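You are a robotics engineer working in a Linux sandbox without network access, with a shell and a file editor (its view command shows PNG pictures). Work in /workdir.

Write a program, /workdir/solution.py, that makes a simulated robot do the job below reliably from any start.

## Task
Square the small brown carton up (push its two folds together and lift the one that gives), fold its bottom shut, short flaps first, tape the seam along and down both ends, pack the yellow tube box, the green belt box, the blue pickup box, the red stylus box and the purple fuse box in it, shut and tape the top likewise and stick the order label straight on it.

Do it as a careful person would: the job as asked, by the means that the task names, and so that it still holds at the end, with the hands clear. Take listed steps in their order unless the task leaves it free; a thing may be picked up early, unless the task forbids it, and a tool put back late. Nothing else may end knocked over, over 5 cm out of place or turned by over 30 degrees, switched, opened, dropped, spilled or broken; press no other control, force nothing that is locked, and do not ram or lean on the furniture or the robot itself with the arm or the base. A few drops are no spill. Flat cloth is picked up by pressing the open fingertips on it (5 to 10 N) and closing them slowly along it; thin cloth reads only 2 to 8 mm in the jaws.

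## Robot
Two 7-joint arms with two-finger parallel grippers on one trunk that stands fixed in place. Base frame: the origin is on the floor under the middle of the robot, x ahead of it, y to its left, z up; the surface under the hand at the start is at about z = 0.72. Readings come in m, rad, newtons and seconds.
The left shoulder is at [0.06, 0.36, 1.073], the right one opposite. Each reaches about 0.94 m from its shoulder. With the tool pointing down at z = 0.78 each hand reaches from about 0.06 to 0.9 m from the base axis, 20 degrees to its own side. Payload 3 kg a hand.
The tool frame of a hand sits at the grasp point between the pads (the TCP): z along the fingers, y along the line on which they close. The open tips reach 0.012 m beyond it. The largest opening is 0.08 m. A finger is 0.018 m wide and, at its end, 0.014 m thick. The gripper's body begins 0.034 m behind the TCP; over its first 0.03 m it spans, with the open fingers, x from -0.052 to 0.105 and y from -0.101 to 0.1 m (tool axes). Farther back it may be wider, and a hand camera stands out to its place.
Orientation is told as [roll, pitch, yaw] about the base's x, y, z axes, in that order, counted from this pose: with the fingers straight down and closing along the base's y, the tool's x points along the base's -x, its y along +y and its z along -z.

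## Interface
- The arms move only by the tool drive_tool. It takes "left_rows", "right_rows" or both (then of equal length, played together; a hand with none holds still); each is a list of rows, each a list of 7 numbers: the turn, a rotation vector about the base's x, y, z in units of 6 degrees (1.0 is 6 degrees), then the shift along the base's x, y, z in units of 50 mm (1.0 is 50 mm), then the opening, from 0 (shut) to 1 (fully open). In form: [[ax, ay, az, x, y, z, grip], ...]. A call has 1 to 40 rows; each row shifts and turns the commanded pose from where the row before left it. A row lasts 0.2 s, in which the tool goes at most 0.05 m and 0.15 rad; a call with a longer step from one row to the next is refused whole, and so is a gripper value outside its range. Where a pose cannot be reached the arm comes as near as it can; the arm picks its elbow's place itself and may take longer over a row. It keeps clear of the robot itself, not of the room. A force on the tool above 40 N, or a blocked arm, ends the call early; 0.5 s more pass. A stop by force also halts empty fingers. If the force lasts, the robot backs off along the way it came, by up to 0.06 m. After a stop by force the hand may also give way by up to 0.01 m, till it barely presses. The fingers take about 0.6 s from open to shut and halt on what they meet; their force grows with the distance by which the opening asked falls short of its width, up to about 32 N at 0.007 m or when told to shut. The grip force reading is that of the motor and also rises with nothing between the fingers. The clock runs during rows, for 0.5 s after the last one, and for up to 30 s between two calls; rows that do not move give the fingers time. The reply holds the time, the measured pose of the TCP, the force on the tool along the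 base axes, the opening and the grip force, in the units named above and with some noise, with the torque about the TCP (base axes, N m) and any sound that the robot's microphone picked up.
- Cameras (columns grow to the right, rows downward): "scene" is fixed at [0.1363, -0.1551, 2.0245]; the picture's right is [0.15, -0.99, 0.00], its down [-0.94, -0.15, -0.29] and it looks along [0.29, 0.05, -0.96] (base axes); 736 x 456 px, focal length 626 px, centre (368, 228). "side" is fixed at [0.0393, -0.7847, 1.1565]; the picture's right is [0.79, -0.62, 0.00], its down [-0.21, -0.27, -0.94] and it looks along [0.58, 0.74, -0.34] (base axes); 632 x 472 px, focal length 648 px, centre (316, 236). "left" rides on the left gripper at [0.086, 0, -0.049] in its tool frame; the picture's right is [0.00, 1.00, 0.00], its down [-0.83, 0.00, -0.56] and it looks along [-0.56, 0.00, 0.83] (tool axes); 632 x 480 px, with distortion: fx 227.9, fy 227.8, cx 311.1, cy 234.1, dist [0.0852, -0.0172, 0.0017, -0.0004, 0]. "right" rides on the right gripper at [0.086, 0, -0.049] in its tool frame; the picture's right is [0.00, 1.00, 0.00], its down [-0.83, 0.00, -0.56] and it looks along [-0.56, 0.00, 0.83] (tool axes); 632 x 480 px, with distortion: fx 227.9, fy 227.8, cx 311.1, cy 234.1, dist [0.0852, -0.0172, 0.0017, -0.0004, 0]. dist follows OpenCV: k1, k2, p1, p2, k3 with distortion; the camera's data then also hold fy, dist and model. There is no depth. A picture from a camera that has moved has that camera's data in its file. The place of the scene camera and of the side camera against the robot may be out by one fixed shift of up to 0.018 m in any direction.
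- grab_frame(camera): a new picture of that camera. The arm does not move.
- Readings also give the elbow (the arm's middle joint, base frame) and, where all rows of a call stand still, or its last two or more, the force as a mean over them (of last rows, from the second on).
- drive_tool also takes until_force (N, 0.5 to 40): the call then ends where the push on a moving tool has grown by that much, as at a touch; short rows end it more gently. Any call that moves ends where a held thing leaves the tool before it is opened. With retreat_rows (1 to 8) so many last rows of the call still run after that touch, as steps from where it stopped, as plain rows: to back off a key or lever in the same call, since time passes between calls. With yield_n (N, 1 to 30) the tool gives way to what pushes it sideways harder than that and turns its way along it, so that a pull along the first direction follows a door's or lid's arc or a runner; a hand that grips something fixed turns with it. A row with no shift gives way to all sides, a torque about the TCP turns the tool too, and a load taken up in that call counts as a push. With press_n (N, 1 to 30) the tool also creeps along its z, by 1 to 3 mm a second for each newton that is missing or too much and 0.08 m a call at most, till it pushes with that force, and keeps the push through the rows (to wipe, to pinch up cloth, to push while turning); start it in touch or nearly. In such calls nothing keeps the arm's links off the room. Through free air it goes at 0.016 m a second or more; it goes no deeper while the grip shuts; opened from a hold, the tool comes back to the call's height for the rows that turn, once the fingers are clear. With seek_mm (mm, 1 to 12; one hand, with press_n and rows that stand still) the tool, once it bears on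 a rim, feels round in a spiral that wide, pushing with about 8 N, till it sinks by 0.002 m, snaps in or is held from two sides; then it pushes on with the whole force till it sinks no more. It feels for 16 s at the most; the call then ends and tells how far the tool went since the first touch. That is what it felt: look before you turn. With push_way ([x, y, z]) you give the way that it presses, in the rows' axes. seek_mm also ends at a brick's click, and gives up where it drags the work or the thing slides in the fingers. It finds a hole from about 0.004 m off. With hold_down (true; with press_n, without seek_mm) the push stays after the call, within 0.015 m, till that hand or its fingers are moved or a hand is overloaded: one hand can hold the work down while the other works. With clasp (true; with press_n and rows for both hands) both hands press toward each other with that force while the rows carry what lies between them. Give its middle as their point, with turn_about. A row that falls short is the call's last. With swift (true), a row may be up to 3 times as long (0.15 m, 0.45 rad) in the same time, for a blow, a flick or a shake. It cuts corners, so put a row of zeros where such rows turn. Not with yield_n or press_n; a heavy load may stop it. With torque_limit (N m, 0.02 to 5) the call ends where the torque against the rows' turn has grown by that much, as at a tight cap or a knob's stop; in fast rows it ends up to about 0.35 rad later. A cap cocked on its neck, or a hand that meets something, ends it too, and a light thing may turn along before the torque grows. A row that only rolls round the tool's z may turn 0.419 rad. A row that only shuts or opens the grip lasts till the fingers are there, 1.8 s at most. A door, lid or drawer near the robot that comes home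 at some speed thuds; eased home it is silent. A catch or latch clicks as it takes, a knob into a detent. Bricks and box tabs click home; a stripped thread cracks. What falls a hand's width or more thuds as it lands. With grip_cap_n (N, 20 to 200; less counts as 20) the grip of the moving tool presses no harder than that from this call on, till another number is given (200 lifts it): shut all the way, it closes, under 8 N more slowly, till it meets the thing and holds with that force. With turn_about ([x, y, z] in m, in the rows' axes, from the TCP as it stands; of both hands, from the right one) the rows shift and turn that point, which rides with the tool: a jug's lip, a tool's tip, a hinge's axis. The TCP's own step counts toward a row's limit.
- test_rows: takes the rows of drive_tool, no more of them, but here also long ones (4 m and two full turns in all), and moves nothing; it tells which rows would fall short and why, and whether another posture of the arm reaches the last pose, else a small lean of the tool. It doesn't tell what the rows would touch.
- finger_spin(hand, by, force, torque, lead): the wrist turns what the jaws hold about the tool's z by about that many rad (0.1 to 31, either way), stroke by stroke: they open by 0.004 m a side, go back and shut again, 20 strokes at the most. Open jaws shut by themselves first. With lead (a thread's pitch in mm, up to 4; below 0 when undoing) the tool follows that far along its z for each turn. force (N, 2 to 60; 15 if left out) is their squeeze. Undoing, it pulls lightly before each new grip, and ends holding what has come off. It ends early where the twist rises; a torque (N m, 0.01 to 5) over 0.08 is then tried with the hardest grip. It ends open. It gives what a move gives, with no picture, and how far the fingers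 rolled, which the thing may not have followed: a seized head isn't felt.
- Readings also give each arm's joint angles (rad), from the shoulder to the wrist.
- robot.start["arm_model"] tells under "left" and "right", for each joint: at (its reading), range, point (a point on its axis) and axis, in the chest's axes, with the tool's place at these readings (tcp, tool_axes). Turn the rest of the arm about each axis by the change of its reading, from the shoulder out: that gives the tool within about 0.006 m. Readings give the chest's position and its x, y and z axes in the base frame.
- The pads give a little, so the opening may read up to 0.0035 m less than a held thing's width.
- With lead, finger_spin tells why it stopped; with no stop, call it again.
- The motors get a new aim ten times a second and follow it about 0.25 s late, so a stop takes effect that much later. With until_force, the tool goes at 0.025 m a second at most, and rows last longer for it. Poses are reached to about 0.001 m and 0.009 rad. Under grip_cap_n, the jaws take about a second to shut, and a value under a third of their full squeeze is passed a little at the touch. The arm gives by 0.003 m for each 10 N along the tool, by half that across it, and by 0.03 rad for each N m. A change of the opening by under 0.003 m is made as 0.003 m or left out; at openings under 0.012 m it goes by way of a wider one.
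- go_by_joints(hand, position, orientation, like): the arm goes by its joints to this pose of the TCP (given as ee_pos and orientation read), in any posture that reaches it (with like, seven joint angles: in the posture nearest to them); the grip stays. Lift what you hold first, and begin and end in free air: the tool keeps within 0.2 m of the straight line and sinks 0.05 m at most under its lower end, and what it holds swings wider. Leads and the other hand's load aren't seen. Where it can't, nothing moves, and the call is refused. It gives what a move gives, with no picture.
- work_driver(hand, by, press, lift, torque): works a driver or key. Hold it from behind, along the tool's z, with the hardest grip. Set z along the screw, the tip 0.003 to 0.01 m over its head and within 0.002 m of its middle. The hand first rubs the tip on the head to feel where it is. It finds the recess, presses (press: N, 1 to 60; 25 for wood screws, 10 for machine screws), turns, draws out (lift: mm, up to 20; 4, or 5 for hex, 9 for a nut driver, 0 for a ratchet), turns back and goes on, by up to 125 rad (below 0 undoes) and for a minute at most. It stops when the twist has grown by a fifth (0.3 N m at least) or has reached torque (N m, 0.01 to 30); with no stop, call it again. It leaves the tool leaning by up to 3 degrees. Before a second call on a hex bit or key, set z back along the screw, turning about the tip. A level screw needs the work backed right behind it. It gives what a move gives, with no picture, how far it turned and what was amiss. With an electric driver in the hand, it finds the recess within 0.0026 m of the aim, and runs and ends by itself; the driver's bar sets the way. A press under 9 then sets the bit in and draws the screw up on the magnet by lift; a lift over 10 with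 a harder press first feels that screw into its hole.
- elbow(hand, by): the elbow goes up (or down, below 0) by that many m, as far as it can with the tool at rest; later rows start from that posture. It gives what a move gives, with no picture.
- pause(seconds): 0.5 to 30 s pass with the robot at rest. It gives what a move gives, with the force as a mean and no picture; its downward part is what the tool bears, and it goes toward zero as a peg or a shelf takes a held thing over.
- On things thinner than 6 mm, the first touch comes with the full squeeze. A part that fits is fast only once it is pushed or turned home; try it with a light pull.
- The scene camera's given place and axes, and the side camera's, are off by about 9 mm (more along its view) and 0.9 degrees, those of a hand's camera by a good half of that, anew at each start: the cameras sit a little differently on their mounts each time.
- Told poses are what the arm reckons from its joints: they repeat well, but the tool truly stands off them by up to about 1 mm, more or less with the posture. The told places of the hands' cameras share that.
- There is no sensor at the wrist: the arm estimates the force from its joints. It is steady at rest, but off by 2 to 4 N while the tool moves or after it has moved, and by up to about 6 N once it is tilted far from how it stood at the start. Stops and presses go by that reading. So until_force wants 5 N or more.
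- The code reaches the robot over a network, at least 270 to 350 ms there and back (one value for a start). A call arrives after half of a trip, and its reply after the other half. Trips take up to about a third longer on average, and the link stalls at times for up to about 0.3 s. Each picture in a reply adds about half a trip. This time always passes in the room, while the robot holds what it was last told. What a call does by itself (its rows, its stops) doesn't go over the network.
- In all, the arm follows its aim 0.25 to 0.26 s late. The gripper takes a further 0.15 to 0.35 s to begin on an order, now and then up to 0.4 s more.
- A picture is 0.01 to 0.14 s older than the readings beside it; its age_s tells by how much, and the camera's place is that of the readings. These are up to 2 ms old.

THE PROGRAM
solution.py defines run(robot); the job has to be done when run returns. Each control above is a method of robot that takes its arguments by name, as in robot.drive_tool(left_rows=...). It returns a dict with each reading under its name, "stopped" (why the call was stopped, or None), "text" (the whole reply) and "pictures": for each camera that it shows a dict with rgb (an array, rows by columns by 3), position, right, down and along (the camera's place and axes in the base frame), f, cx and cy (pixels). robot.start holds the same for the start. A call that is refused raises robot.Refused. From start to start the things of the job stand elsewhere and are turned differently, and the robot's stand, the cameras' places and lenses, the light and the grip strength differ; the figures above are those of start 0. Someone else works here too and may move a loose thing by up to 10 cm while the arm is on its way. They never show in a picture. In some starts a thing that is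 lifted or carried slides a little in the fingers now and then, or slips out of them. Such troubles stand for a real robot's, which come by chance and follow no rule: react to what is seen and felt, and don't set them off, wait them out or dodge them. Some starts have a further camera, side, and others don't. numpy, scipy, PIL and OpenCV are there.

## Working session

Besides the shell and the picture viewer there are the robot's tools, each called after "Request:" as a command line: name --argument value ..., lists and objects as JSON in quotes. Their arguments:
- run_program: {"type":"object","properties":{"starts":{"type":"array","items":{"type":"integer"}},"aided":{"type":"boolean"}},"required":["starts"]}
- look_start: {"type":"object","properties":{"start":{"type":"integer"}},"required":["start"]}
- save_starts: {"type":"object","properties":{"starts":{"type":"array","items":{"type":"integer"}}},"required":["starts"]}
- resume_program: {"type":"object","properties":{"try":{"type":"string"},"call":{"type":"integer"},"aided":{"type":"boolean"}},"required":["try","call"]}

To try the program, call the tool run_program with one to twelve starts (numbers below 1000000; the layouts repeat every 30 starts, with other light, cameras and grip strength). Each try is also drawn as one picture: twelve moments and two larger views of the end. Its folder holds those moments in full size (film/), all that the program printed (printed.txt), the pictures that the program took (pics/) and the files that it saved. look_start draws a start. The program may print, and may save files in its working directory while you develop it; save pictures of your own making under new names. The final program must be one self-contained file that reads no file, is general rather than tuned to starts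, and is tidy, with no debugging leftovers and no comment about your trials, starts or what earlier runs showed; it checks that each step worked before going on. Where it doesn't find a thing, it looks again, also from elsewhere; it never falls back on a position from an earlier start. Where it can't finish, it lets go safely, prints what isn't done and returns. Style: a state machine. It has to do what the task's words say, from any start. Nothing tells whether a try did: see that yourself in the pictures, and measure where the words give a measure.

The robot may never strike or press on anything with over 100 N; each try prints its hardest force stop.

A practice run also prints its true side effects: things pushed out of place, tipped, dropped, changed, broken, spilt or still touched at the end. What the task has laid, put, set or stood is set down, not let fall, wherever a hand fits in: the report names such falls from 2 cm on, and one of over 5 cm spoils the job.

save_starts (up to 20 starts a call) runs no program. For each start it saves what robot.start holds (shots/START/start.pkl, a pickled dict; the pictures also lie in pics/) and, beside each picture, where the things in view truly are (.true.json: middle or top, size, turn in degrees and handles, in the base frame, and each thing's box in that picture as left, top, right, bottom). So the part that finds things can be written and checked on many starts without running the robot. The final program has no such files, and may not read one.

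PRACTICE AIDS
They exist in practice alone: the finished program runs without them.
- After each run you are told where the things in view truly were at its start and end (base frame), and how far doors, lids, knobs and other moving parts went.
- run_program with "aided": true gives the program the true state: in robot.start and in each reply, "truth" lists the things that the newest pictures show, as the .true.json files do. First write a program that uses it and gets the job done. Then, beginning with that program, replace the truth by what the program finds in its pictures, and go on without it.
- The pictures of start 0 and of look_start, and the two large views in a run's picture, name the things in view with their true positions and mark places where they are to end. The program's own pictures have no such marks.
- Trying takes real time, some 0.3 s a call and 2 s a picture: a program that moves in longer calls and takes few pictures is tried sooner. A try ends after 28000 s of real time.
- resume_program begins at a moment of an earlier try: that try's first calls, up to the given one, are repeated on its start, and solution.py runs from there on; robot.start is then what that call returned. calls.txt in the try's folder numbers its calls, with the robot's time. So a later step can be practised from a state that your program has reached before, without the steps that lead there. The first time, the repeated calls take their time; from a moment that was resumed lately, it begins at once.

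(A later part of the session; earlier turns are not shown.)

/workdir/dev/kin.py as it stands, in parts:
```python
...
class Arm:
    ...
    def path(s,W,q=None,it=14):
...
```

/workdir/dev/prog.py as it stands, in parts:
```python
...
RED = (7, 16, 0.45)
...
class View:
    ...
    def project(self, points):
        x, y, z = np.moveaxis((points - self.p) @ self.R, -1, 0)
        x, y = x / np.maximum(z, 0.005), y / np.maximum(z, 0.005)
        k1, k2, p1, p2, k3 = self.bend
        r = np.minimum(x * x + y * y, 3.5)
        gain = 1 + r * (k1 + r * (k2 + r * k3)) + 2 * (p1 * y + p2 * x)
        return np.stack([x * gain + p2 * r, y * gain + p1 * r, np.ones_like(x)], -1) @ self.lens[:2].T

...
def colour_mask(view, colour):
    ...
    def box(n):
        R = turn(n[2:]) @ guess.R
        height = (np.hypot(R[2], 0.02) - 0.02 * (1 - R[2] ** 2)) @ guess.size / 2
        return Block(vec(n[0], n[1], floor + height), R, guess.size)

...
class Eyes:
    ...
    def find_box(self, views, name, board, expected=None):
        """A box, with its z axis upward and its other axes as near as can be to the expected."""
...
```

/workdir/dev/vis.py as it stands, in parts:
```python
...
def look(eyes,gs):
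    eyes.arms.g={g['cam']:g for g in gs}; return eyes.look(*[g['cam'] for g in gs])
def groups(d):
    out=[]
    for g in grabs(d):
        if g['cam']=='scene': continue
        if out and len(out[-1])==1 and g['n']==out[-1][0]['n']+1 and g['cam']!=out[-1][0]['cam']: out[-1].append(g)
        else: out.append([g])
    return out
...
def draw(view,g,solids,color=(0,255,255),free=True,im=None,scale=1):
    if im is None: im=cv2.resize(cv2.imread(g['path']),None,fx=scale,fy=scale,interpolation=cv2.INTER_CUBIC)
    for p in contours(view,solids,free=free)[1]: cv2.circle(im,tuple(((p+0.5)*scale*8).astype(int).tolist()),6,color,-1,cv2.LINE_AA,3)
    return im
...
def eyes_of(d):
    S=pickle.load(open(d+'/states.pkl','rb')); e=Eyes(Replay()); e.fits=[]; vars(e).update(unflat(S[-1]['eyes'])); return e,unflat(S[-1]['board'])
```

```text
truly, at the start (base frame, m): small brown carton middle [0.533, 0.059, 0.732], turned -90.0 degrees; yellow tube box middle [0.764, 0.254, 0.737], turned 95.0 degrees; small brown carton inside top [0.496, 0.059, 0.801], turned -90.0 degrees; green belt box middle [0.602, 0.246, 0.741], turned -90.0 degrees; blue pickup box middle [0.517, 0.291, 0.747], turned -90.0 degrees; red stylus box middle [0.518, 0.211, 0.743], turned -90.0 degrees; purple fuse box middle [0.449, 0.233, 0.741], turned -73.0 degrees; order label middle [0.621, -0.267, 0.805], turned -90.0 degrees; small brown carton left bottom flap middle [0.459, 0.091, 0.738], turned to 0.0 degrees (shut 90.0, open 0.0); small brown carton back bottom flap middle [0.456, -0.076, 0.74], turned to 0.0 degrees (shut 90.0, open 0.0); small brown carton left wall middle [0.533, 0.091, 0.738], turned to 2.0 degrees (shut 90.0, open 0.0); small brown carton front bottom flap middle [0.455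, 0.059, 0.732], turned to 0.0 degrees (shut 90.0, open 0.0); small brown carton back wall middle [0.533, -0.076, 0.74], turned to 178.0 degrees (shut 90.0, open 0.0); small brown carton left top flap middle [0.606, 0.092, 0.738], turned to 0.0 degrees (shut 90.0, open 0.0); packing job board middle [0.558, -0.059, 0.725], turned -90.0 degrees; small brown carton back top flap middle [0.611, -0.076, 0.74], turned to 0.0 degrees (shut 90.0, open 0.0)
truly, at the end (base frame, m): small brown carton middle [0.534, -0.056, 0.775], turned -159.0 degrees; yellow tube box middle [0.55, 0.029, 0.754], turned -159.0 degrees; small brown carton inside top [0.509, 0.009, 0.738], turned -159.0 degrees; green belt box middle [0.549, 0.03, 0.782], turned 20.0 degrees; blue pickup box middle [0.452, -0.01, 0.754], turned -161.0 degrees; red stylus box middle [0.5, -0.01, 0.746], turned 110.0 degrees; purple fuse box middle [0.455, -0.008, 0.782], turned -160.0 degrees; order label middle [0.493, 0.041, 0.82], turned -69.0 degrees; small brown carton back top flap middle [0.492, 0.039, 0.818], turned to 90.3 degrees (shut 90.0, open 0.0); small brown carton front top flap middle [0.522, -0.024, 0.818], turned to 90.3 degrees (shut 90.0, open 0.0); small brown carton back wall middle [0.48, 0.071, 0.775], turned to 92.6 degrees (shut 90.0, open 0.0); small brown carton right top flap middle [0.443, -0.015, 0.814], turned to 90.0 degrees (shut 90.0, open 0.0); small brown carton left top flap middle [0.57, 0.03, 0.814], turned to 90.0 degrees (shut 90.0, open 0.0); label feeder middle [0.66, -0.267, 0.767], turned -90.0 degrees; small brown carton left wall middle [0.602, 0.044, 0.775], turned to 87.4 degrees (shut 90.0, open 0.0); packing job board middle [0.558, -0.059, 0.725], turned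 -90.0 degrees
truly, parts that move: small brown carton left bottom flap turns from 90 (shut) to 0 (open) degrees: 0 at the start, 0 to 90 on the way, 89.7 at the end; small brown carton back bottom flap turns from 90 (shut) to 0 (open) degrees: 0 at the start, -1.5 to 90.3 on the way, 90 at the end; small brown carton left wall turns from 90 (shut) to 0 (open) degrees: 2 at the start, 2 to 125 on the way, 87.4 at the end; small brown carton front bottom flap turns from 90 (shut) to 0 (open) degrees: 0 at the start, 0 to 90.3 on the way, 90.1 at the end; small brown carton back wall turns from 90 (shut) to 0 (open) degrees: 178 at the start, 55 to 178 on the way, 92.6 at the end; small brown carton left top flap turns from 90 (shut) to 0 (open) degrees: 0 at the start, 0 to 90.3 on the way, 90 at the end; small brown carton back top flap turns from 90 (shut) to 0 (open) degrees: 0 at the start, -100.3 to 90.3 on the way, 90.3 at the end; small brown carton front top flap turns from 90 (shut) to 0 (open) degrees: 0 at the start, -99.6 to 90.3 on the way, 90.3 at the end
The carton is packed, taped and labelled.

start 2028: the program ran to its end; ended at 687 s after 267 calls; force stops 0; side effects: none; picture: runs/093_start2028/film.png
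truly, at the start (base frame, m): small brown carton middle [0.485, -0.082, 0.732], turned -90.0 degrees; yellow tube box middle [0.635, 0.105, 0.747], turned -90.0 degrees; small brown carton inside top [0.448, -0.083, 0.801], turned -90.0 degrees; green belt box middle [0.555, 0.105, 0.741], turned -90.0 degrees; blue pickup box middle [0.4, 0.169, 0.747], turned -16.0 degrees; red stylus box middle [0.719, 0.081, 0.733], turned -126.0 degrees; purple fuse box middle [0.384, 0.066, 0.741], turned -66.0 degrees; order label middle [0.573, -0.408, 0.805], turned -90.0 degrees; label feeder middle [0.611, -0.408, 0.767], turned -90.0 degrees; small brown carton right top flap middle [0.559, -0.25, 0.734], turned to -0.0 degrees (shut 90.0, open 0.0); small brown carton back top flap middle [0.563, -0.217, 0.74], turned to 0.0 degrees (shut 90.0, open 0.0); small brown carton right wall middle [0.485, -0.25, 0.734], turned to 2.0 degrees (shut 90.0, open 0.0); carton leaflet middle [0.783, -0.2, 0.853], turned -90.0 degrees; small brown carton back wall middle [0.485, -0.217, 0.74], turned to 178.0 degrees (shut 90.0, open 0.0); red tape gun middle [0.511, -0.535, 0.759], turned 180.0 degrees; packing job board middle [0.51, -0.2, 0.725], turned -90.0 degrees
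truly, at the end (base frame, m): small brown carton middle [0.488, -0.177, 0.775], turned -150.0 degrees; yellow tube box middle [0.495, -0.082, 0.754], turned 35.0 degrees; small brown carton inside top [0.454, -0.117, 0.738], turned -150.0 degrees; green belt box middle [0.496, -0.081, 0.782], turned 34.0 degrees; blue pickup box middle [0.398, -0.147, 0.754], turned -61.0 degrees; red stylus box middle [0.447, -0.134, 0.748], turned 124.0 degrees; purple fuse box middle [0.401, -0.144, 0.782], turned -151.0 degrees; order label middle [0.433, -0.088, 0.82], turned -60.0 degrees; small brown carton front top flap middle [0.471, -0.148, 0.818], turned to 90.3 degrees (shut 90.0, open 0.0); small brown carton back top flap middle [0.431, -0.09, 0.818], turned to 90.3 degrees (shut 90.0, open 0.0); small brown carton back wall middle [0.414, -0.061, 0.775], turned to 92.9 degrees (shut 90.0, open 0.0); small brown carton left top flap middle [0.51, -0.087, 0.814], turned to 89.9 degrees (shut 90.0, open 0.0); small brown carton right top flap middle [0.392, -0.151, 0.814], turned to 90.0 degrees (shut 90.0, open 0.0); packing job board middle [0.51, -0.2, 0.725], turned -90.0 degrees; small brown carton left wall middle [0.539, -0.068, 0.775], turned to 87.1 degrees (shut 90.0, open 0.0); small brown carton right wall middle [0.363, -0.17, 0.775], turned to 87.1 degrees (shut 90.0, open 0.0)
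truly, parts that move: small brown carton right top flap turns from 90 (shut) to 0 (open) degrees: -0 at the start, -0 to 90 on the way, 90 at the end; small brown carton back top flap turns from 90 (shut) to 0 (open) degrees: 0 at the start, -99.7 to 90.3 on the way, 90.3 at the end; small brown carton right wall turns from 90 (shut) to 0 (open) degrees: 2 at the start, 2 to 125 on the way, 87.1 at the end; small brown carton back wall turns from 90 (shut) to 0 (open) degrees: 178 at the start, 55 to 178 on the way, 92.9 at the end; small brown carton right bottom flap turns from 90 (shut) to 0 (open) degrees: -0 at the start, -0 to 90.3 on the way, 89.7 at the end; small brown carton back bottom flap turns from 90 (shut) to 0 (open) degrees: 0 at the start, -1.5 to 90.3 on the way, 90 at the end; small brown carton left wall turns from 90 (shut) to 0 (open) degrees: 2 at the start, 2 to 125 on the way, 87.1 at the end; small brown carton left top flap turns from 90 (shut) to 0 (open) degrees: 0 at the start, 0 to 90 on the way, 89.9 at the end
In 'pack': stopped in row 2 (left hand): the held thing left the tool; the commanded pose is now the measured one
The carton is packed, taped and labelled.
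```

```bash
cd /workdir; grep -E "^\[|TROUBLE|see find_box|test:" runs/093_start2022/log.txt | cut -c1-200 | sed -n '1,14p;30,75p'
```

```text
[0] survey t=0 None
  see find_box [0.62, 0.84, 0.7, 0.45, 0.46, 0.52] 3s ('yellow', [73.2, 29.5, 74.7], 'yaw89', 'tilt0', 'h0.034', [2.0, -0.1, 0.0], -91.0, 0)
  see find_box [0.73, 0.76, 0.74, 0.43, 0.47, 0.43, 0.3, 0.39] 6s ('green ', [65.1, 29.7, 74.1], 'yaw89', 'tilt0', 'h0.022', [1.4, 0.6, 0.0], -91.0, 0)
  see find_box [0.78, 0.79, 0.79, 0.56, 0.56, 0.22, 0.2, 0.24] 2s ('blue p', [56.7, 34.2, 74.7], 'yaw179', 'tilt0', 'h0.034', [0.6, -0.1, 0.0], -91.0, 0)
  see find_box [0.93] 1s ('red st', [72.8, 9.2, 74.3], 'yaw148', 'tilt0', 'h0.026', [0.7, -0.7, 0.0], -122.0, 0)
  see find_box [0.72, 0.75, 0.72, 0.56, 0.58, 0.56, 0.46, 0.47] 2s ('purple', [48.6, 29.8, 74.1], 'yaw89', 'tilt0', 'h0.022', [1.3, 1.4, 0.0], -91.0, 0)
[1] clear t=13 lying 0.577 0.041 y-0.9 s88 [0 0 0 0]
  see find_box [0.99] 0s ('red st', [72.7, 9.3, 74.3], 'yaw147', 'tilt0', 'h0.026', [0.1, -0.3, 0.0], -122.0, 0)
[2] assess t=54 lying 0.577 0.041 y-0.9 s88 [0 0 0 0]
[3] square t=60 lying 0.577 0.041 y-0.8 s88 [0 0 0 0]
[4] assess t=88 lying 0.577 0.007 y-0.8 s5 [0 0 0 0]
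[5] stand t=98 lying 0.578 0.016 y-1.0 s4 [0 0 0 0]
[6] assess t=118 inverted 0.549 0.011 y104.1 s4 [0 0 0 0]
[7] fold_short t=125 inverted 0.543 0.013 y103.5 s8 [1 0 1 3]
  TROUBLE the green belt box is not between the fingers
[21] assess t=375 upright 0.548 0.011 y99.6 s-4 [  2   0 -84 -83]
[22] pack t=377 upright 0.548 0.012 y100.5 s-3 [  2  -1 -84 -84]
  see find_box [0.74, 0.75, 0.74, 0.94] 1s ('green ', [61.2, 25.3, 75.3], 'yaw176', 'tilt0', 'h0.045', [-3.5, 0.6, 11.5], -92.0, 0)
  see find_box [0.93] 0s ('green ', [61.6, 25.2, 74.1], 'yaw179', 'tilt0', 'h0.022', [0.7, 0.2, 0.0], -92.0, 0)
  see find_box [0.95] 0s ('green ', [61.5, 25.2, 74.1], 'yaw178', 'tilt0', 'h0.022', [0.3, 0.1, 0.0], -92.0, 0)
[23] pack t=422 upright 0.547 0.011 y99.7 s-4 [  3   0 -83 -83]
  see find_box [1.0] 0s ('blue p', [56.6, 34.2, 74.7], 'yaw-180', 'tilt0', 'h0.034', [-0.2, 0.3, 0.0], -91.0, 0)
[24] pack t=446 upright 0.548 0.011 y100.3 s-4 [  3   0 -80 -85]
  see find_box [0.57, 0.42, 0.57, 0.75, 0.4, 0.75, 0.72, 0.51] 1s ('red st', [72.1, 45.1, 74.4], 'yaw90', 'tilt29', 'h0.036', [-1.8, 2.1, 10.7], -180.0, 0)
  see find_box [0.98] 0s ('red st', [72.3, 44.9, 73.3], 'yaw86', 'tilt0', 'h0.026', [-0.2, -0.2, 0.0], -180.0, 0)
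  see find_box [0.58, 0.46, 0.58, 0.74, 0.37, 0.71, 0.7, 0.5] 1s ('red st', [72.5, 45.2, 74.3], 'yaw91', 'tilt26', 'h0.036', [1.7, 2.6, 10.1], -180.0, 0)
  TROUBLE the red stylus box is not where it was seen
[25] assess t=468 upright 0.548 0.011 y100.3 s-4 [  3   0 -80 -85]
[26] pack t=471 upright 0.548 0.012 y100.4 s-3 [  2  -1 -84 -84]
  see find_box [0.99] 0s ('red st', [72.3, 44.9, 73.3], 'yaw92', 'tilt0', 'h0.026', [-0.3, 0.0, 0.0], -180.0, 0)
  see find_box [0.58, 0.43, 0.58, 0.75, 0.44, 0.75, 0.73, 0.5] 1s ('red st', [72.5, 45.2, 74.4], 'yaw90', 'tilt28', 'h0.036', [1.6, 2.5, 10.7], -180.0, 0)
  see find_box [0.97] 0s ('red st', [72.3, 44.9, 73.3], 'yaw92', 'tilt0', 'h0.026', [-0.3, -0.2, 0.0], -180.0, 0)
  TROUBLE the red stylus box is not where it was seen
[27] assess t=496 upright 0.548 0.012 y100.4 s-3 [  2  -1 -84 -84]
[28] pack t=499 upright 0.548 0.012 y100.5 s-3 [  2  -1 -84 -84]
  see find_box [0.58, 0.42, 0.58, 0.75, 0.42, 0.75, 0.75, 0.5] 1s ('red st', [72.5, 45.2, 74.4], 'yaw91', 'tilt27', 'h0.036', [1.7, 2.9, 10.8], -180.0, 0)
  see find_box [1.0] 0s ('red st', [72.3, 44.9, 73.3], 'yaw91', 'tilt0', 'h0.026', [-0.4, -0.5, 0.0], -180.0, 0)
  see find_box [0.61, 0.43, 0.6, 0.75, 0.35, 0.75, 0.65, 0.5] 1s ('red st', [72.5, 45.1, 74.4], 'yaw91', 'tilt29', 'h0.036', [1.6, 2.2, 10.5], -180.0, 0)
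  TROUBLE the red stylus box is not where it was seen
[29] assess t=525 upright 0.548 0.012 y100.5 s-3 [  2  -1 -84 -84]
[30] pack t=527 upright 0.548 0.012 y100.5 s-3 [  2  -1 -84 -84]
  see find_box [1.0] 0s ('red st', [72.3, 44.9, 73.3], 'yaw91', 'tilt0', 'h0.026', [-0.3, -0.3, 0.0], -180.0, 0)
  see find_box [0.57, 0.44, 0.59, 0.74, 0.36, 0.73, 0.7, 0.5] 1s ('red st', [72.5, 45.2, 74.4], 'yaw91', 'tilt28', 'h0.036', [1.6, 2.6, 10.6], -180.0, 0)
  see find_box [1.0] 0s ('red st', [72.3, 44.8, 73.3], 'yaw91', 'tilt0', 'h0.026', [0.0, -0.7, 0.0], -180.0, 0)
  TROUBLE the red stylus box is not where it was seen
[31] assess t=552 upright 0.548 0.012 y100.5 s-3 [  2  -1 -84 -84]
[32] pack t=555 upright 0.548 0.012 y100.4 s-3 [  2  -1 -84 -84]
  see find_box [0.59, 0.43, 0.59, 0.75, 0.33, 0.75, 0.72, 0.51] 1s ('red st', [72.5, 45.1, 74.3], 'yaw91', 'tilt28', 'h0.036', [1.7, 2.3, 10.5], -180.0, 0)
  see find_box [0.99] 0s ('red st', [72.3, 44.9, 73.3], 'yaw91', 'tilt0', 'h0.026', [-0.2, -0.3, 0.0], -180.0, 0)
  see find_box [0.58, 0.41, 0.58, 0.75, 0.35, 0.75, 0.74, 0.52] 1s ('red st', [72.4, 45.1, 74.4], 'yaw91', 'tilt29', 'h0.036', [1.5, 2.3, 10.7], -180.0, 0)
  TROUBLE the red stylus box is not where it was seen
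[33] assess t=580 upright 0.548 0.012 y100.4 s-3 [  2  -1 -84 -84]
[34] pack t=583 upright 0.548 0.012 y100.5 s-3 [  2  -1 -84 -84]
  see find_box [0.99] 0s ('red st', [72.3, 44.9, 73.3], 'yaw91', 'tilt0', 'h0.026', [-0.3, -0.3, 0.0], -180.0, 0)
  see find_box [0.58, 0.41, 0.58, 0.75, 0.42, 0.75, 0.75, 0.51] 1s ('red st', [72.5, 45.2, 74.4], 'yaw89', 'tilt28', 'h0.036', [1.8, 2.5, 10.8], -180.0, 0)
  see find_box [0.93] 0s ('red st', [72.3, 44.9, 73.3], 'yaw91', 'tilt0', 'h0.026', [-0.5, -0.1, 0.0], -180.0, 0)
  TROUBLE the red stylus box is not where it was seen
[35] assess t=609 upright 0.548 0.012 y100.5 s-3 [  2  -1 -84 -84]
[36] pack t=612 upright 0.548 0.011 y100.5 s-3 [  2   0 -84 -84]
  see find_box [0.59, 0.4, 0.59, 0.75, 0.43, 0.75, 0.73, 0.51] 1s ('red st', [72.5, 45.2, 74.4], 'yaw91', 'tilt27', 'h0.036', [1.8, 2.9, 10.7], -180.0, 0)
```

```bash
cd /workdir; grep -E "^\[|TROUBLE|see find_carton" runs/093_start2026/log.txt | cut -c1-200 | sed -n '12,50p'; cat dev/vis.py; cat src/25_fit.py
```

```text
[8] assess t=136 inverted 0.549 0.019 y102.7 s9 [62 62  0  2]
  see find_carton [0.81] 1s ('inverted', 'inverted', [0.3, -1.3], [-0.5, 0.1], [58, 62, -2, 3], [59, 62, -1, 0])
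[9] fold_long t=138 inverted 0.547 0.023 y99.5 s3 [58 62 -2  3]
[10] inspect_flaps t=157 inverted 0.547 0.023 y99.5 s3 [90 90 90 90]
  see find_carton [0.9] 1s ('inverted', 'inverted', [-0.8, 2.4], [-0.8, -0.5], [90, 89, 90, 89], [90, 90, 90, 90])
[11] tape t=160 inverted 0.547 0.026 y99.2 s2 [90 89 90 89]
[12] inspect_tape t=237 inverted 0.547 0.026 y99.2 s2 [90 89 90 89]
  see find_carton [0.68] 1s ('inverted', 'inverted', [-0.1, -0.2], [-0.3, 1.5], [90, 88, 92, 68], [90, 90, 90, 90])
[13] pin t=255 inverted 0.547 0.024 y99.7 s4 [90 88 92 68]
[14] inspect_flaps t=263 inverted 0.547 0.024 y99.7 s4 [90 90 90 90]
  see find_carton [0.85] 1s ('inverted', 'inverted', [3.2, 3.7], [-0.7, 2.6], [85, 90, 91, 69], [90, 90, 90, 90])
  TROUBLE the long flaps are not shut
[15] assess t=272 inverted 0.551 0.026 y99.3 s5 [85 90 91 69]
  see find_carton [0.75] 1s ('inverted', 'inverted', [0.2, -0.9], [-0.5, -0.6], [90, 87, 74, 76], [90, 90, 90, 90])
[16] inspect_tape t=276 inverted 0.548 0.023 y99.5 s2 [90 87 74 76]
  see find_carton [0.67] 1s ('inverted', 'inverted', [0.6, 1.0], [-0.3, 1.5], [90, 85, 70, 68], [90, 90, 90, 90])
[17] pin t=294 inverted 0.548 0.025 y99.7 s4 [90 85 70 68]
[18] inspect_flaps t=303 inverted 0.548 0.025 y99.7 s4 [90 90 90 90]
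  see find_carton [0.83] 1s ('inverted', 'inverted', [2.3, 4.1], [-0.9, 2.4], [85, 90, 91, 69], [90, 90, 90, 90])
  TROUBLE the long flaps are not shut
[19] assess t=312 inverted 0.551 0.026 y99.1 s5 [85 90 91 69]
  see find_carton [0.76] 1s ('inverted', 'inverted', [0.2, -0.7], [-0.4, -0.2], [90, 87, 74, 75], [90, 90, 90, 90])
[20] inspect_tape t=317 inverted 0.548 0.023 y99.6 s3 [90 87 74 75]
  see find_carton [0.67] 1s ('inverted', 'inverted', [0.5, 0.8], [-0.1, 1.4], [90, 88, 90, 68], [90, 90, 90, 90])
[21] pin t=336 inverted 0.548 0.024 y99.9 s4 [90 88 90 68]
[22] inspect_flaps t=345 inverted 0.548 0.024 y99.9 s4 [90 90 90 90]
  see find_carton [0.82] 1s ('inverted', 'inverted', [1.8, 3.9], [-0.6, 1.6], [85, 90, 90, 69], [90, 90, 90, 90])
  TROUBLE the long flaps are not shut
[23] assess t=356 inverted 0.550 0.025 y99.4 s5 [85 90 90 69]
  see find_carton [0.75] 1s ('inverted', 'inverted', [-0.5, -0.2], [-0.4, -0.4], [90, 87, 74, 75], [90, 90, 90, 90])
[24] inspect_tape t=360 inverted 0.548 0.022 y99.6 s2 [90 87 74 75]
  see find_carton [0.66] 1s ('inverted', 'inverted', [-0.2, 1.0], [0.0, 1.4], [90, 88, 90, 68], [90, 90, 90, 90])
[25] pin t=378 inverted 0.548 0.024 y100.0 s4 [90 88 90 68]
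[26] inspect_flaps t=387 inverted 0.548 0.024 y100.0 s4 [90 90 90 90]
  see find_carton [0.84] 1s ('inverted', 'inverted', [2.7, 3.7], [-0.8, 2.4], [85, 89, 90, 69], [90, 90, 90, 90])
  TROUBLE the long flaps are not shut
[27] assess t=396 inverted 0.551 0.025 y99.2 s5 [85 89 90 69]
  see find_carton [0.76] 1s ('inverted', 'inverted', [-0.6, -0.1], [-0.3, -0.4], [90, 87, 74, 75], [90, 90, 90, 90])
[28] inspect_tape t=400 inverted 0.548 0.022 y99.7 s2 [90 87 74 75]
"""Replays recorded pictures through the program's Eyes."""
import sys,os,pickle,time,glob; sys.path.insert(0,'/workdir')
from dev.data import *
exec(open('/workdir/dev/prog.py').read()); exec(open('/workdir/dev/h_truth.py').read().split('class TrueEyes')[0])
def unflat(o):
    if isinstance(o,tuple) and len(o)==2 and o[0] in ('Block','Carton','Pose'): return globals()[o[0]](**{k:unflat(v) for k,v in o[1].items()})
    if isinstance(o,dict): return {k:unflat(v) for k,v in o.items()}
    return o
class Replay:
    def __init__(s): s.robot=s; s.g={}
    def grab_frame(s,camera): return {'pictures':{camera:pic(s.g[camera]['path'])}}
    def pose(s,h): return unflat(next(iter(s.g.values()))['aim'])[h]
    def width(s,h): return s.pose(h).opening or 0.02
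def look(eyes,gs):
    eyes.arms.g={g['cam']:g for g in gs}; return eyes.look(*[g['cam'] for g in gs])
def groups(d):
    out=[]
    for g in grabs(d):
        if g['cam']=='scene': continue
        if out and len(out[-1])==1 and g['n']==out[-1][0]['n']+1 and g['cam']!=out[-1][0]['cam']: out[-1].append(g)
        else: out.append([g])
    return out
def surveyed(*pre):
    for d in runs(*(pre or ('05','06','07','08'))):
        try: G=groups(d)
        except Exception: continue
        if len(G)>=3 and all(g[0]['state']=='survey' and len(g)==2 for g in G[:3]): yield d,G
def calibrated(d,G,fresh=False):
    f='/workdir/cal/'+d.split('/')[-1]+'.pkl'; e=Eyes(Replay())
    if fresh or not os.path.exists(f):
        v=look(e,G[0]); b0=e.find_board(v); v+=look(e,G[1])+look(e,G[2]); _,b,c=e.calibrate(v,b0)
        pickle.dump((e.mounts,e.casts,vars(b0),vars(b),c and vars(c)),open(f,'wb'))
    e.mounts,e.casts,b0,b,c=pickle.load(open(f,'rb'))
    return e,Block(**b0),Block(**b),c and Carton(**c)
def draw(view,g,solids,color=(0,255,255),free=True,im=None,scale=1):
    if im is None: im=cv2.resize(cv2.imread(g['path']),None,fx=scale,fy=scale,interpolation=cv2.INTER_CUBIC)
    for p in contours(view,solids,free=free)[1]: cv2.circle(im,tuple(((p+0.5)*scale*8).astype(int).tolist()),6,color,-1,cv2.LINE_AA,3)
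    return im
from tools.mont import mont

def eyes_of(d):
    S=pickle.load(open(d+'/states.pkl','rb')); e=Eyes(Replay()); e.fits=[]; vars(e).update(unflat(S[-1]['eyes'])); return e,unflat(S[-1]['board'])
# ------------------------------------------------------------------------- fitting to pictures

@dataclass
class View:
    """A picture from a hand's camera."""
    hand: str
    p: np.ndarray           # the camera's place
    R: np.ndarray           # its axes: right, down, along
    lens: np.ndarray        # its matrix
    bend: np.ndarray        # and its distortion
    light: np.ndarray       # log of the green channel
    warm: np.ndarray        # log of red over green; 0 on the grey board
    yellow: np.ndarray      # log of green over blue; 0 on the grey board
    screens: list           # blocks that hide what is behind them

    def corrected(self, mount=np.zeros(6), cast=np.zeros(2)):
        """The view with an error of the camera's mount or a colour cast taken out."""
        view = replace(self, p=self.p + self.R @ mount[:3], R=self.R @ turn(mount[3:]))
        if cast.any():
            view.warm, view.yellow = self.warm - float(cast[0]), self.yellow - float(cast[1])
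        return view

    def project(self, points):
        x, y, z = np.moveaxis((points - self.p) @ self.R, -1, 0)
        x, y = x / np.maximum(z, 0.005), y / np.maximum(z, 0.005)
        k1, k2, p1, p2, k3 = self.bend
        r = np.minimum(x * x + y * y, 3.5)
        gain = 1 + r * (k1 + r * (k2 + r * k3)) + 2 * (p1 * y + p2 * x)
        return np.stack([x * gain + p2 * r, y * gain + p1 * r, np.ones_like(x)], -1) @ self.lens[:2].T

    def ground(self, pixel, z):
        """The point at a height that a pixel shows."""
        x, y = cv2.undistortPoints(vec(*pixel).reshape(1, 1, 2), self.lens, self.bend).ravel()
        ray = self.R @ vec(x, y, 1)
        return self.p + ray * (z - self.p[2]) / min(ray[2], -0.05)

    def shows(self, points, solids=()):
        """Which points are in the picture and hidden neither by a screen nor by these solids."""
        pixels = self.project(points)
        shown = ((points - self.p) @ self.R[:, 2] > 0.015) & (pixels > 4).all(axis=-1)
        shown &= (pixels < vec(*self.light.shape[::-1]) - 5).all(axis=-1)
        for block in [*self.screens, *solids]:
            shown &= block.entry(self.p, points) > 0.995
        return shown


def sample(image, pixels):
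    """The values of an image at some pixels."""
    spots = np.clip(pixels, -1, 9999).astype(np.float32).reshape(-1, 2)
    width = 1000
    padded = np.resize(spots, (len(spots) // width + 1, width, 2))
    values = cv2.remap(image, padded, None, cv2.INTER_LINEAR, borderMode=cv2.BORDER_REPLICATE)
    return values.ravel()[:len(spots)].reshape(pixels.shape[:-1])


def edge_spots(solids):
    return np.vstack([solid.edges() for solid in solids])


def contours(view, solids, behind=(), free=True):
    """The visible spots of edges at which solids turn away from the camera.

    Returns their numbers, their pixels and their outward normals in the picture. If free, only
    those count that stand against the background and not against another solid.
    """
    points, tangents, first, second = edge_spots(solids).transpose(1, 0, 2)
    rays = points - view.p
    chosen = np.flatnonzero((rays * first).sum(1) * (rays * second).sum(1) < 0)
    points, tangents = points[chosen], tangents[chosen]
    outward = np.cross(rays[chosen], tangents)
    outward *= (np.sign((outward * (first + second)[chosen]).sum(1))
                / np.linalg.norm(outward, axis=1))[:, None]
    beside = points + outward * (0.005 if free else 0.001)
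    keep = view.shows(beside, () if free else [*solids, *behind])
    for solid in [*solids, *behind] * free:
        keep &= np.isinf(solid.entry(view.p, beside))
    pixels = view.project(points[keep])
    along = view.project(points[keep] + tangents[keep] * 0.0005) - pixels
    normals = along[:, ::-1] * vec(1, -1) / np.linalg.norm(along, axis=1, keepdims=True)
    side = np.sign((normals * (view.project(beside[keep]) - pixels)).sum(1))
    return chosen[keep], pixels, normals * side[:, None]


def steps(mask, pixels, normals, reach):
    """How far outward from each pixel a mask falls off most clearly, and by how much."""
    width = int(np.clip(reach // 3, 2, 6))
    offsets = np.arange(-reach - width - 1, reach + width + 2)
    profile = sample(mask, pixels[:, None] + normals[:, None] * offsets[:, None])
    inner = slice(width, len(offsets) - width)
    fall = sum(np.roll(profile, k, 1) - np.roll(profile, -k, 1)
               for k in range(1, width + 1))[:, inner] / width
    offsets = offsets[inner]
    best = 1 + np.argmax((fall * np.exp(-(offsets / (1.5 * reach)) ** 2))[:, 1:-1], axis=1)
    before, peak, after = (fall[np.arange(len(best)), best + k] for k in (-1, 0, 1))
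    shift = np.clip((after - before) / np.maximum(2 * (2 * peak - before - after), 1e-3), -1, 1)
    return offsets[best] + shift, np.maximum(peak, 0)


def fit(scene, start, spread, reaches=(24, 16, 10, 6, 4, 3, 2)):
    """Find the numbers for which the outlines of some solids lie on the borders of masks.

    scene(numbers) lists (view, mask, solids); spread tells how far each number may be from its
    start. Returns the numbers and the share of the outlines that the masks bear out.
    """
    start, spread = np.asarray(start, float), np.asarray(spread, float)
    change, support = np.zeros(len(start)), 0.0
    for reach in reaches:
        sights = scene(start + change * spread)
        found = [contours(view, solids) for view, _, solids in sights]
        offsets, weights = np.hstack([steps(mask, pixels, normals, reach) for (_, mask, _), (
            _, pixels, normals) in zip(sights, found)])
        if len(offsets) < 12:
            return start, 0.0

        def shifts(other):
            return np.hstack([
                ((view.project(edge_spots(solids)[chosen, 0]) - pixels) * normals).sum(1)
                for (view, _, solids), (chosen, pixels, normals) in zip(scene(other), found)])

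        slopes = np.column_stack([shifts(start + (change + nudge) * spread) / 0.01
                                  for nudge in np.eye(len(start)) * 0.01])
        step, scale = np.zeros(len(start)), max(0.7, reach / 4)
        for tolerance in (4 * scale, 2 * scale, scale, scale):
            trust = weights ** 2 / (1 + ((slopes @ step - offsets) / tolerance) ** 2) ** 2
            weighted = slopes.T * trust / (2 * scale) ** 2
            step = np.linalg.solve(weighted @ slopes + np.eye(len(start)), weighted @ offsets - change)
        change += step
        support = np.mean(ramp(weights, 0.1, 0.4) * ramp(np.abs(slopes @ step - offsets), 2.5, 1.2))
    return start + change * spread, support
```

```bash
cd /workdir; export OMP_NUM_THREADS=1; cat dev/data.py | head -40; awk '/^\[24\]/,/^\[27\]/' runs/093_start2022/log.txt | grep -v "~" | cut -c1-130; python3 - <<'E'
import sys; sys.path.insert(0,'/workdir/dev'); sys.path.insert(0,'/workdir')
from vis import *
d='/workdir/runs/093_start2022'
e,b=eyes_of(d)
G=[g for g in groups(d) if g[0]['state']=='pack' and len(g)==1 and g[0]['t']>446][:3]
ims=[]
for g in G:
    v=look(e,g); box=e.find_box(v,'red stylus box',b)
    print(g[0]['n'],g[0]['path'],box.p,box.size)
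    im=draw(v[0],g[0],[box],scale=3); c=(v[0].project(box.p)*3).astype(int)
    im0=cv2.resize(cv2.imread(g[0]['path']),None,fx=3,fy=3,interpolation=cv2.INTER_CUBIC)
    m=cv2.resize((colour_mask(v[0],RED)*255).astype(np.uint8),None,fx=3,fy=3)[...,None].repeat(3,2)
    ims.append(np.hstack([x[c[1]-150:c[1]+150,c[0]-200:c[0]+200] for x in (im0,im,m)]))
cv2.imwrite('v/a.png',np.vstack(ims))
E
```

```text
"""Recorded pictures with the truth at that time."""
import sys,glob,pickle,json,cv2,numpy as np
def pic(p):
    P=json.load(open(p[:-4]+'.json')); P['rgb']=cv2.imread(p)[...,::-1].copy(); return P
def grabs(d):
    G=pickle.load(open(d+'/grabs.pkl','rb')); P=sorted(p for p in glob.glob(d+'/pics/*.png') if '/000_' not in p)
    for g,p in zip(G,P): g['path']=p; assert p.endswith(g['cam']+'.png'),(p,g['cam'])
    return [g for g in G if 'path' in g]
def runs(*pre): return [d for p in pre for d in sorted(glob.glob('/workdir/runs/'+p+'*'))]
[24] pack t=446 upright 0.548 0.011 y100.3 s-4 [  3   0 -80 -85]
  #177 t451 drive l[0.7223,0.4439,0.8416]F[0,1,0]w0.0537  C[0.565,-0.056,0.775]y-169t90 fbf90 ftf-83 ltf0 lw87 rtf0 rw87
  see find_box [0.57, 0.42, 0.57, 0.75, 0.4, 0.75, 0.72, 0.51] 1s ('red st', [72.1, 45.1, 74.4], 'yaw90', 'tilt29', 'h0.036', [-1.
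  #179 t454 drive l[0.7227,0.444,0.9495]F[0,1,-2]w0.0537  C[0.565,-0.056,0.775]y-169t90 fbf90 ftf-83 ltf0 lw87 rtf0 rw87
  #181 t456 drive l[0.743,0.4993,0.837]F[-1,0,0]w0.0476  C[0.565,-0.056,0.775]y-169t90 fbf90 ftf-83 ltf0 lw87 rtf0 rw87
  see find_box [0.98] 0s ('red st', [72.3, 44.9, 73.3], 'yaw86', 'tilt0', 'h0.026', [-0.2, -0.2, 0.0], -180.0, 0)
  #183 t458 drive l[0.7425,0.4984,0.9489]F[0,0,0]w0.0476  C[0.565,-0.056,0.775]y-169t90 fbf90 ftf-83 ltf0 lw87 rtf0 rw87
  #185 t461 drive l[0.7224,0.4437,0.8403]F[0,2,0]w0.0537  C[0.565,-0.056,0.775]y-169t90 fbf90 ftf-83 ltf0 lw87 rtf0 rw87
  see find_box [0.58, 0.46, 0.58, 0.74, 0.37, 0.71, 0.7, 0.5] 1s ('red st', [72.5, 45.2, 74.3], 'yaw91', 'tilt26', 'h0.036', [1.7,
  #187 t464 drive l[0.7215,0.443,0.9497]F[0,0,0]w0.0537  C[0.565,-0.056,0.775]y-169t90 fbf90 ftf-83 ltf0 lw87 rtf0 rw87
  TROUBLE the red stylus box is not where it was seen
  #188 t467 drive l[0.722,0.4432,1.06]F[0,1,1]w0.0636  C[0.565,-0.056,0.775]y-169t90 fbf90 ftf-83 ltf0 lw87 rtf0 rw87
  #189 t468 drive r[0.5932,-0.2348,1.0201]F[2,-2,-1]w0.0799  C[0.565,-0.056,0.775]y-169t90 fbf90 ftf-83 ltf0 lw87 rtf0 rw87
[25] assess t=468 upright 0.548 0.011 y100.3 s-4 [  3   0 -80 -85]
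  #190 t471 drive l[0.5212,0.1583,1.0207]F[0,1,0]w0.0796 r[0.5741,-0.1361,1.02]F[0,-2,0]w0.0799  C[0.565,-0.056,0.775]y-169t90 btf
  see find_carton [0.77] 1s ('upright', 'upright', [-0.8, 0.5], [-0.6, 0.1], [2, -1, -84, -84], [0, 0, -83, -83])
[26] pack t=471 upright 0.548 0.012 y100.4 s-3 [  2  -1 -84 -84]
  #193 t474 drive r[0.5923,-0.2344,1.02]F[2,-3,1]w0.0799  C[0.565,-0.056,0.775]y-169t90 btf-83 bw93 ftf-83 ltf0 lw87 rtf0
  #195 t478 drive l[0.7079,0.4953,0.8382]F[0,1,1]w0.0476  C[0.565,-0.056,0.775]y-169t90 fbf90 ftf-83 ltf0 lw87 rtf0 rw87
  see find_box [0.99] 0s ('red st', [72.3, 44.9, 73.3], 'yaw92', 'tilt0', 'h0.026', [-0.3, 0.0, 0.0], -180.0, 0)
  #197 t480 drive l[0.707,0.4946,0.9488]F[1,0,1]w0.0476  C[0.565,-0.056,0.775]y-169t90 fbf90 ftf-83 ltf0 lw87 rtf0 rw87
  #199 t483 drive l[0.7225,0.4442,0.8403]F[1,2,0]w0.0537  C[0.565,-0.056,0.775]y-169t90 fbf90 ftf-83 ltf0 lw87 rtf0 rw87
  see find_box [0.58, 0.43, 0.58, 0.75, 0.44, 0.75, 0.73, 0.5] 1s ('red st', [72.5, 45.2, 74.4], 'yaw90', 'tilt28', 'h0.036', [1.6
  #201 t487 drive l[0.7238,0.443,0.9496]F[0,1,-1]w0.0537  C[0.565,-0.056,0.775]y-169t90 fbf90 ftf-83 ltf0 lw87 rtf0 rw87
  #203 t490 drive l[0.7037,0.495,0.8384]F[0,1,2]w0.0476  C[0.565,-0.056,0.775]y-169t90 fbf90 ftf-83 ltf0 lw87 rtf0 rw87
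  see find_box [0.97] 0s ('red st', [72.3, 44.9, 73.3], 'yaw92', 'tilt0', 'h0.026', [-0.3, -0.2, 0.0], -180.0, 0)
  #205 t492 drive l[0.7033,0.4957,0.9497]F[0,1,-1]w0.0476  C[0.565,-0.056,0.775]y-169t90 fbf90 ftf-83 ltf0 lw87 rtf0 rw87
  TROUBLE the red stylus box is not where it was seen
  #206 t494 drive l[0.7032,0.4962,1.0591]F[0,2,0]w0.0575  C[0.565,-0.056,0.775]y-169t90 fbf90 ftf-83 ltf0 lw87 rtf0 rw87
  #207 t496 drive r[0.593,-0.2342,1.02]F[1,-3,-1]w0.0799  C[0.565,-0.056,0.775]y-169t90 fbf90 ftf-83 ltf0 lw87 rtf0 rw87
[27] assess t=496 upright 0.548 0.012 y100.4 s-3 [  2  -1 -84 -84]
178 /workdir/runs/093_start2022/pics/213_left.png [0.72119363 0.45112645 0.74371746] [0.026 0.03  0.036]
182 /workdir/runs/093_start2022/pics/218_left.png [0.72282934 0.44880354 0.7330026 ] [0.03  0.036 0.026]
186 /workdir/runs/093_start2022/pics/222_left.png [0.72467961 0.45159512 0.74312892] [0.026 0.03  0.036]
```

View /workdir/v/a.png

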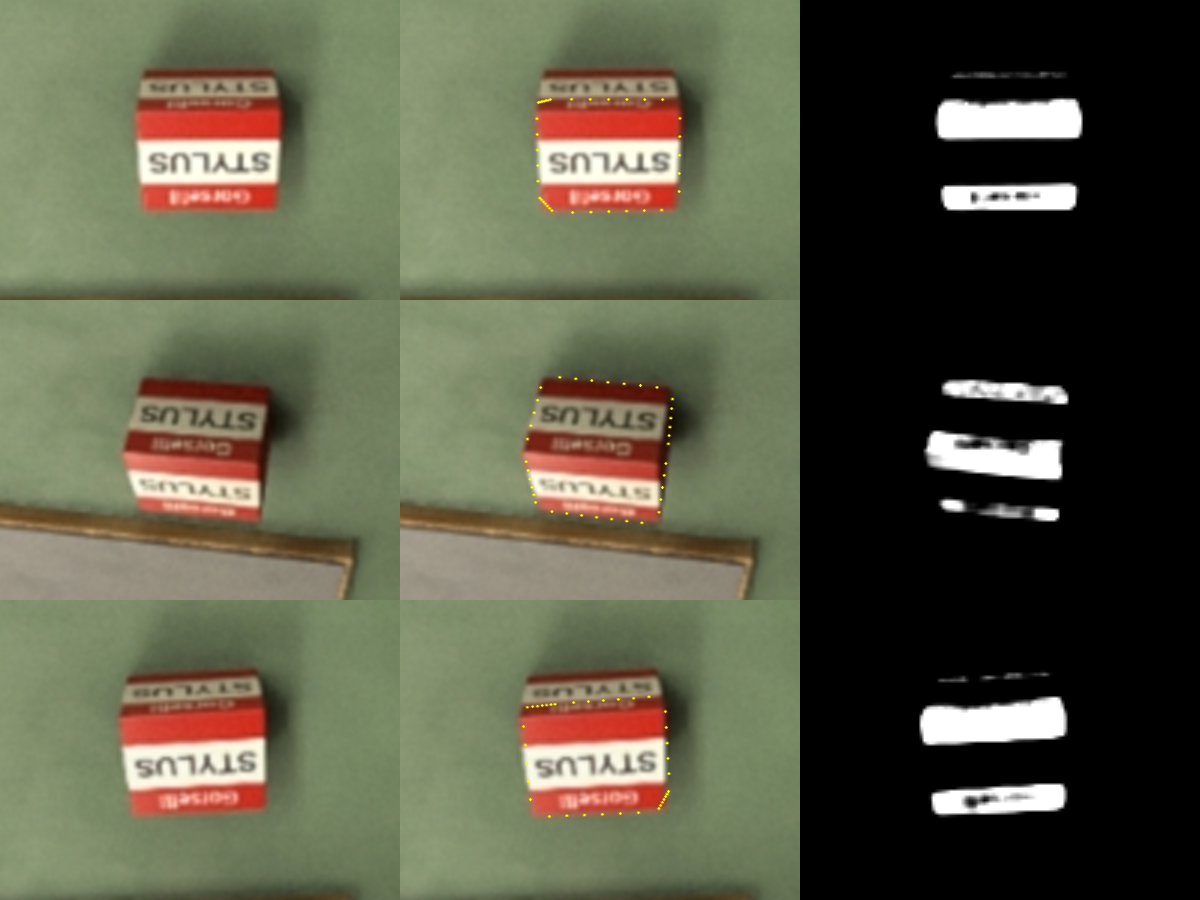

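```bash
cd /workdir; ls dev; cat dev/v_hov*.py 2>/dev/null | head -40; cat dev/h_truth.py | head -30
```

```text
bk.py
body.py
cam.py
data.py
ed.py
h_cmp.py
h_l2.py
h_log.py
h_o2.py
h_o3.py
h_o4.py
h_opt.py
h_rehearse.py
h_resume.py
h_t1.py
h_t2.py
h_t3.py
h_t4.py
h_truth.py
h_turn.py
kin.py
lib.py
mk.sh
mock.py
near.py
near2.py
off.py
prog.py
resume.py
t_boxes.py
truth.py
v_box.py
v_box2.py
v_boxcol.py
v_bshow.py
v_cal.py
v_cart.py
v_chk.py
v_g0.py
v_g1.py
v_gap.py
v_gun.py
v_inh.py
v_red.py
v_show.py
v_shut.py
v_tape.py
v_tape0.py
v_taped.py
vis.py
wdet.py
wsearch.py
wshow.py


# ---- dev: truth-driven eyes
def true_carton(T,e):
    C=T['small brown carton']; f=vec(*C['centre']); W=[t for n,t in T.items() if n.endswith(' wall')]; w=max(W,key=lambda t:t['seen'])
    th=180-w['now'] if w['name'].endswith('back wall') else w['now']
    posture='lying' if f[2]<0.745 else 'upright' if f[2]<0.79 else 'inverted' if abs(f[2]-0.8415)<0.004 else 'on end'
    if posture=='lying':
        yaw=wrap(C['yaw']+90,180); m=f-azimuth(yaw+90)*0.0675*sincos(th)[1]
        return Carton(posture,m[0],m[1],yaw,90-th)
    y0=e.yaw if e and e.posture!='lying' else 100; yaw=y0+wrap(C['yaw']+90-y0,180); sk=(90-th)*(1 if posture=='inverted' else -1); L=azimuth(yaw); N=np.cross(Z,L)
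    c=f+0.069*L-N*0.069*math.tan(math.radians(sk)); fl=list(e.flaps if e else (0,0,0,0)); end='top' if posture=='upright' else 'bottom'
    for n,t in T.items():
        if n.endswith(end+' flap') and t['seen']>=C['seen']-2:
            d=vec(*t['pivot'])-c; a,b=d@N,d@L; fl[(0 if a>0 else 1) if abs(a)>abs(b) else (2 if b>0 else 3)]=t['now']
    if min(fl[2:])>75: fl[:2]=90,90
    return Carton(posture,c[0],c[1],yaw,sk,tuple(fl))
def true_board(T):
    if 'packing job board' in T: t=T['packing job board']; return Block(vec(*t['centre'][:2],0.73),rot(Z,t['yaw']+90))
    return Block(vec(*T['label feeder']['centre'][:2],0.73)-[0.101,-0.208,0],np.eye(3))
def true_box(T,name,board):
    t=T[name]; R=rot(Z,t['yaw']); p=vec(*t['centre'])
    if 3<t['tilt']<60:
        d=p-board.p; out=X*np.sign(d[0]) if abs(d[0])-0.165>abs(d[1])-0.39 else Y*np.sign(d[1]); R=rot(np.cross(Z,out),t['tilt'])@R
    return Block(p,R,vec(*t['size']))
class TrueEyes:
    def __init__(s,robot): s.robot=robot
    def look(s,*cams):
        if len(cams)==2: s.robot.grab_frame(camera='scene')
        return [s.robot.grab_frame(camera=c)['pictures'][c] for c in cams]
```

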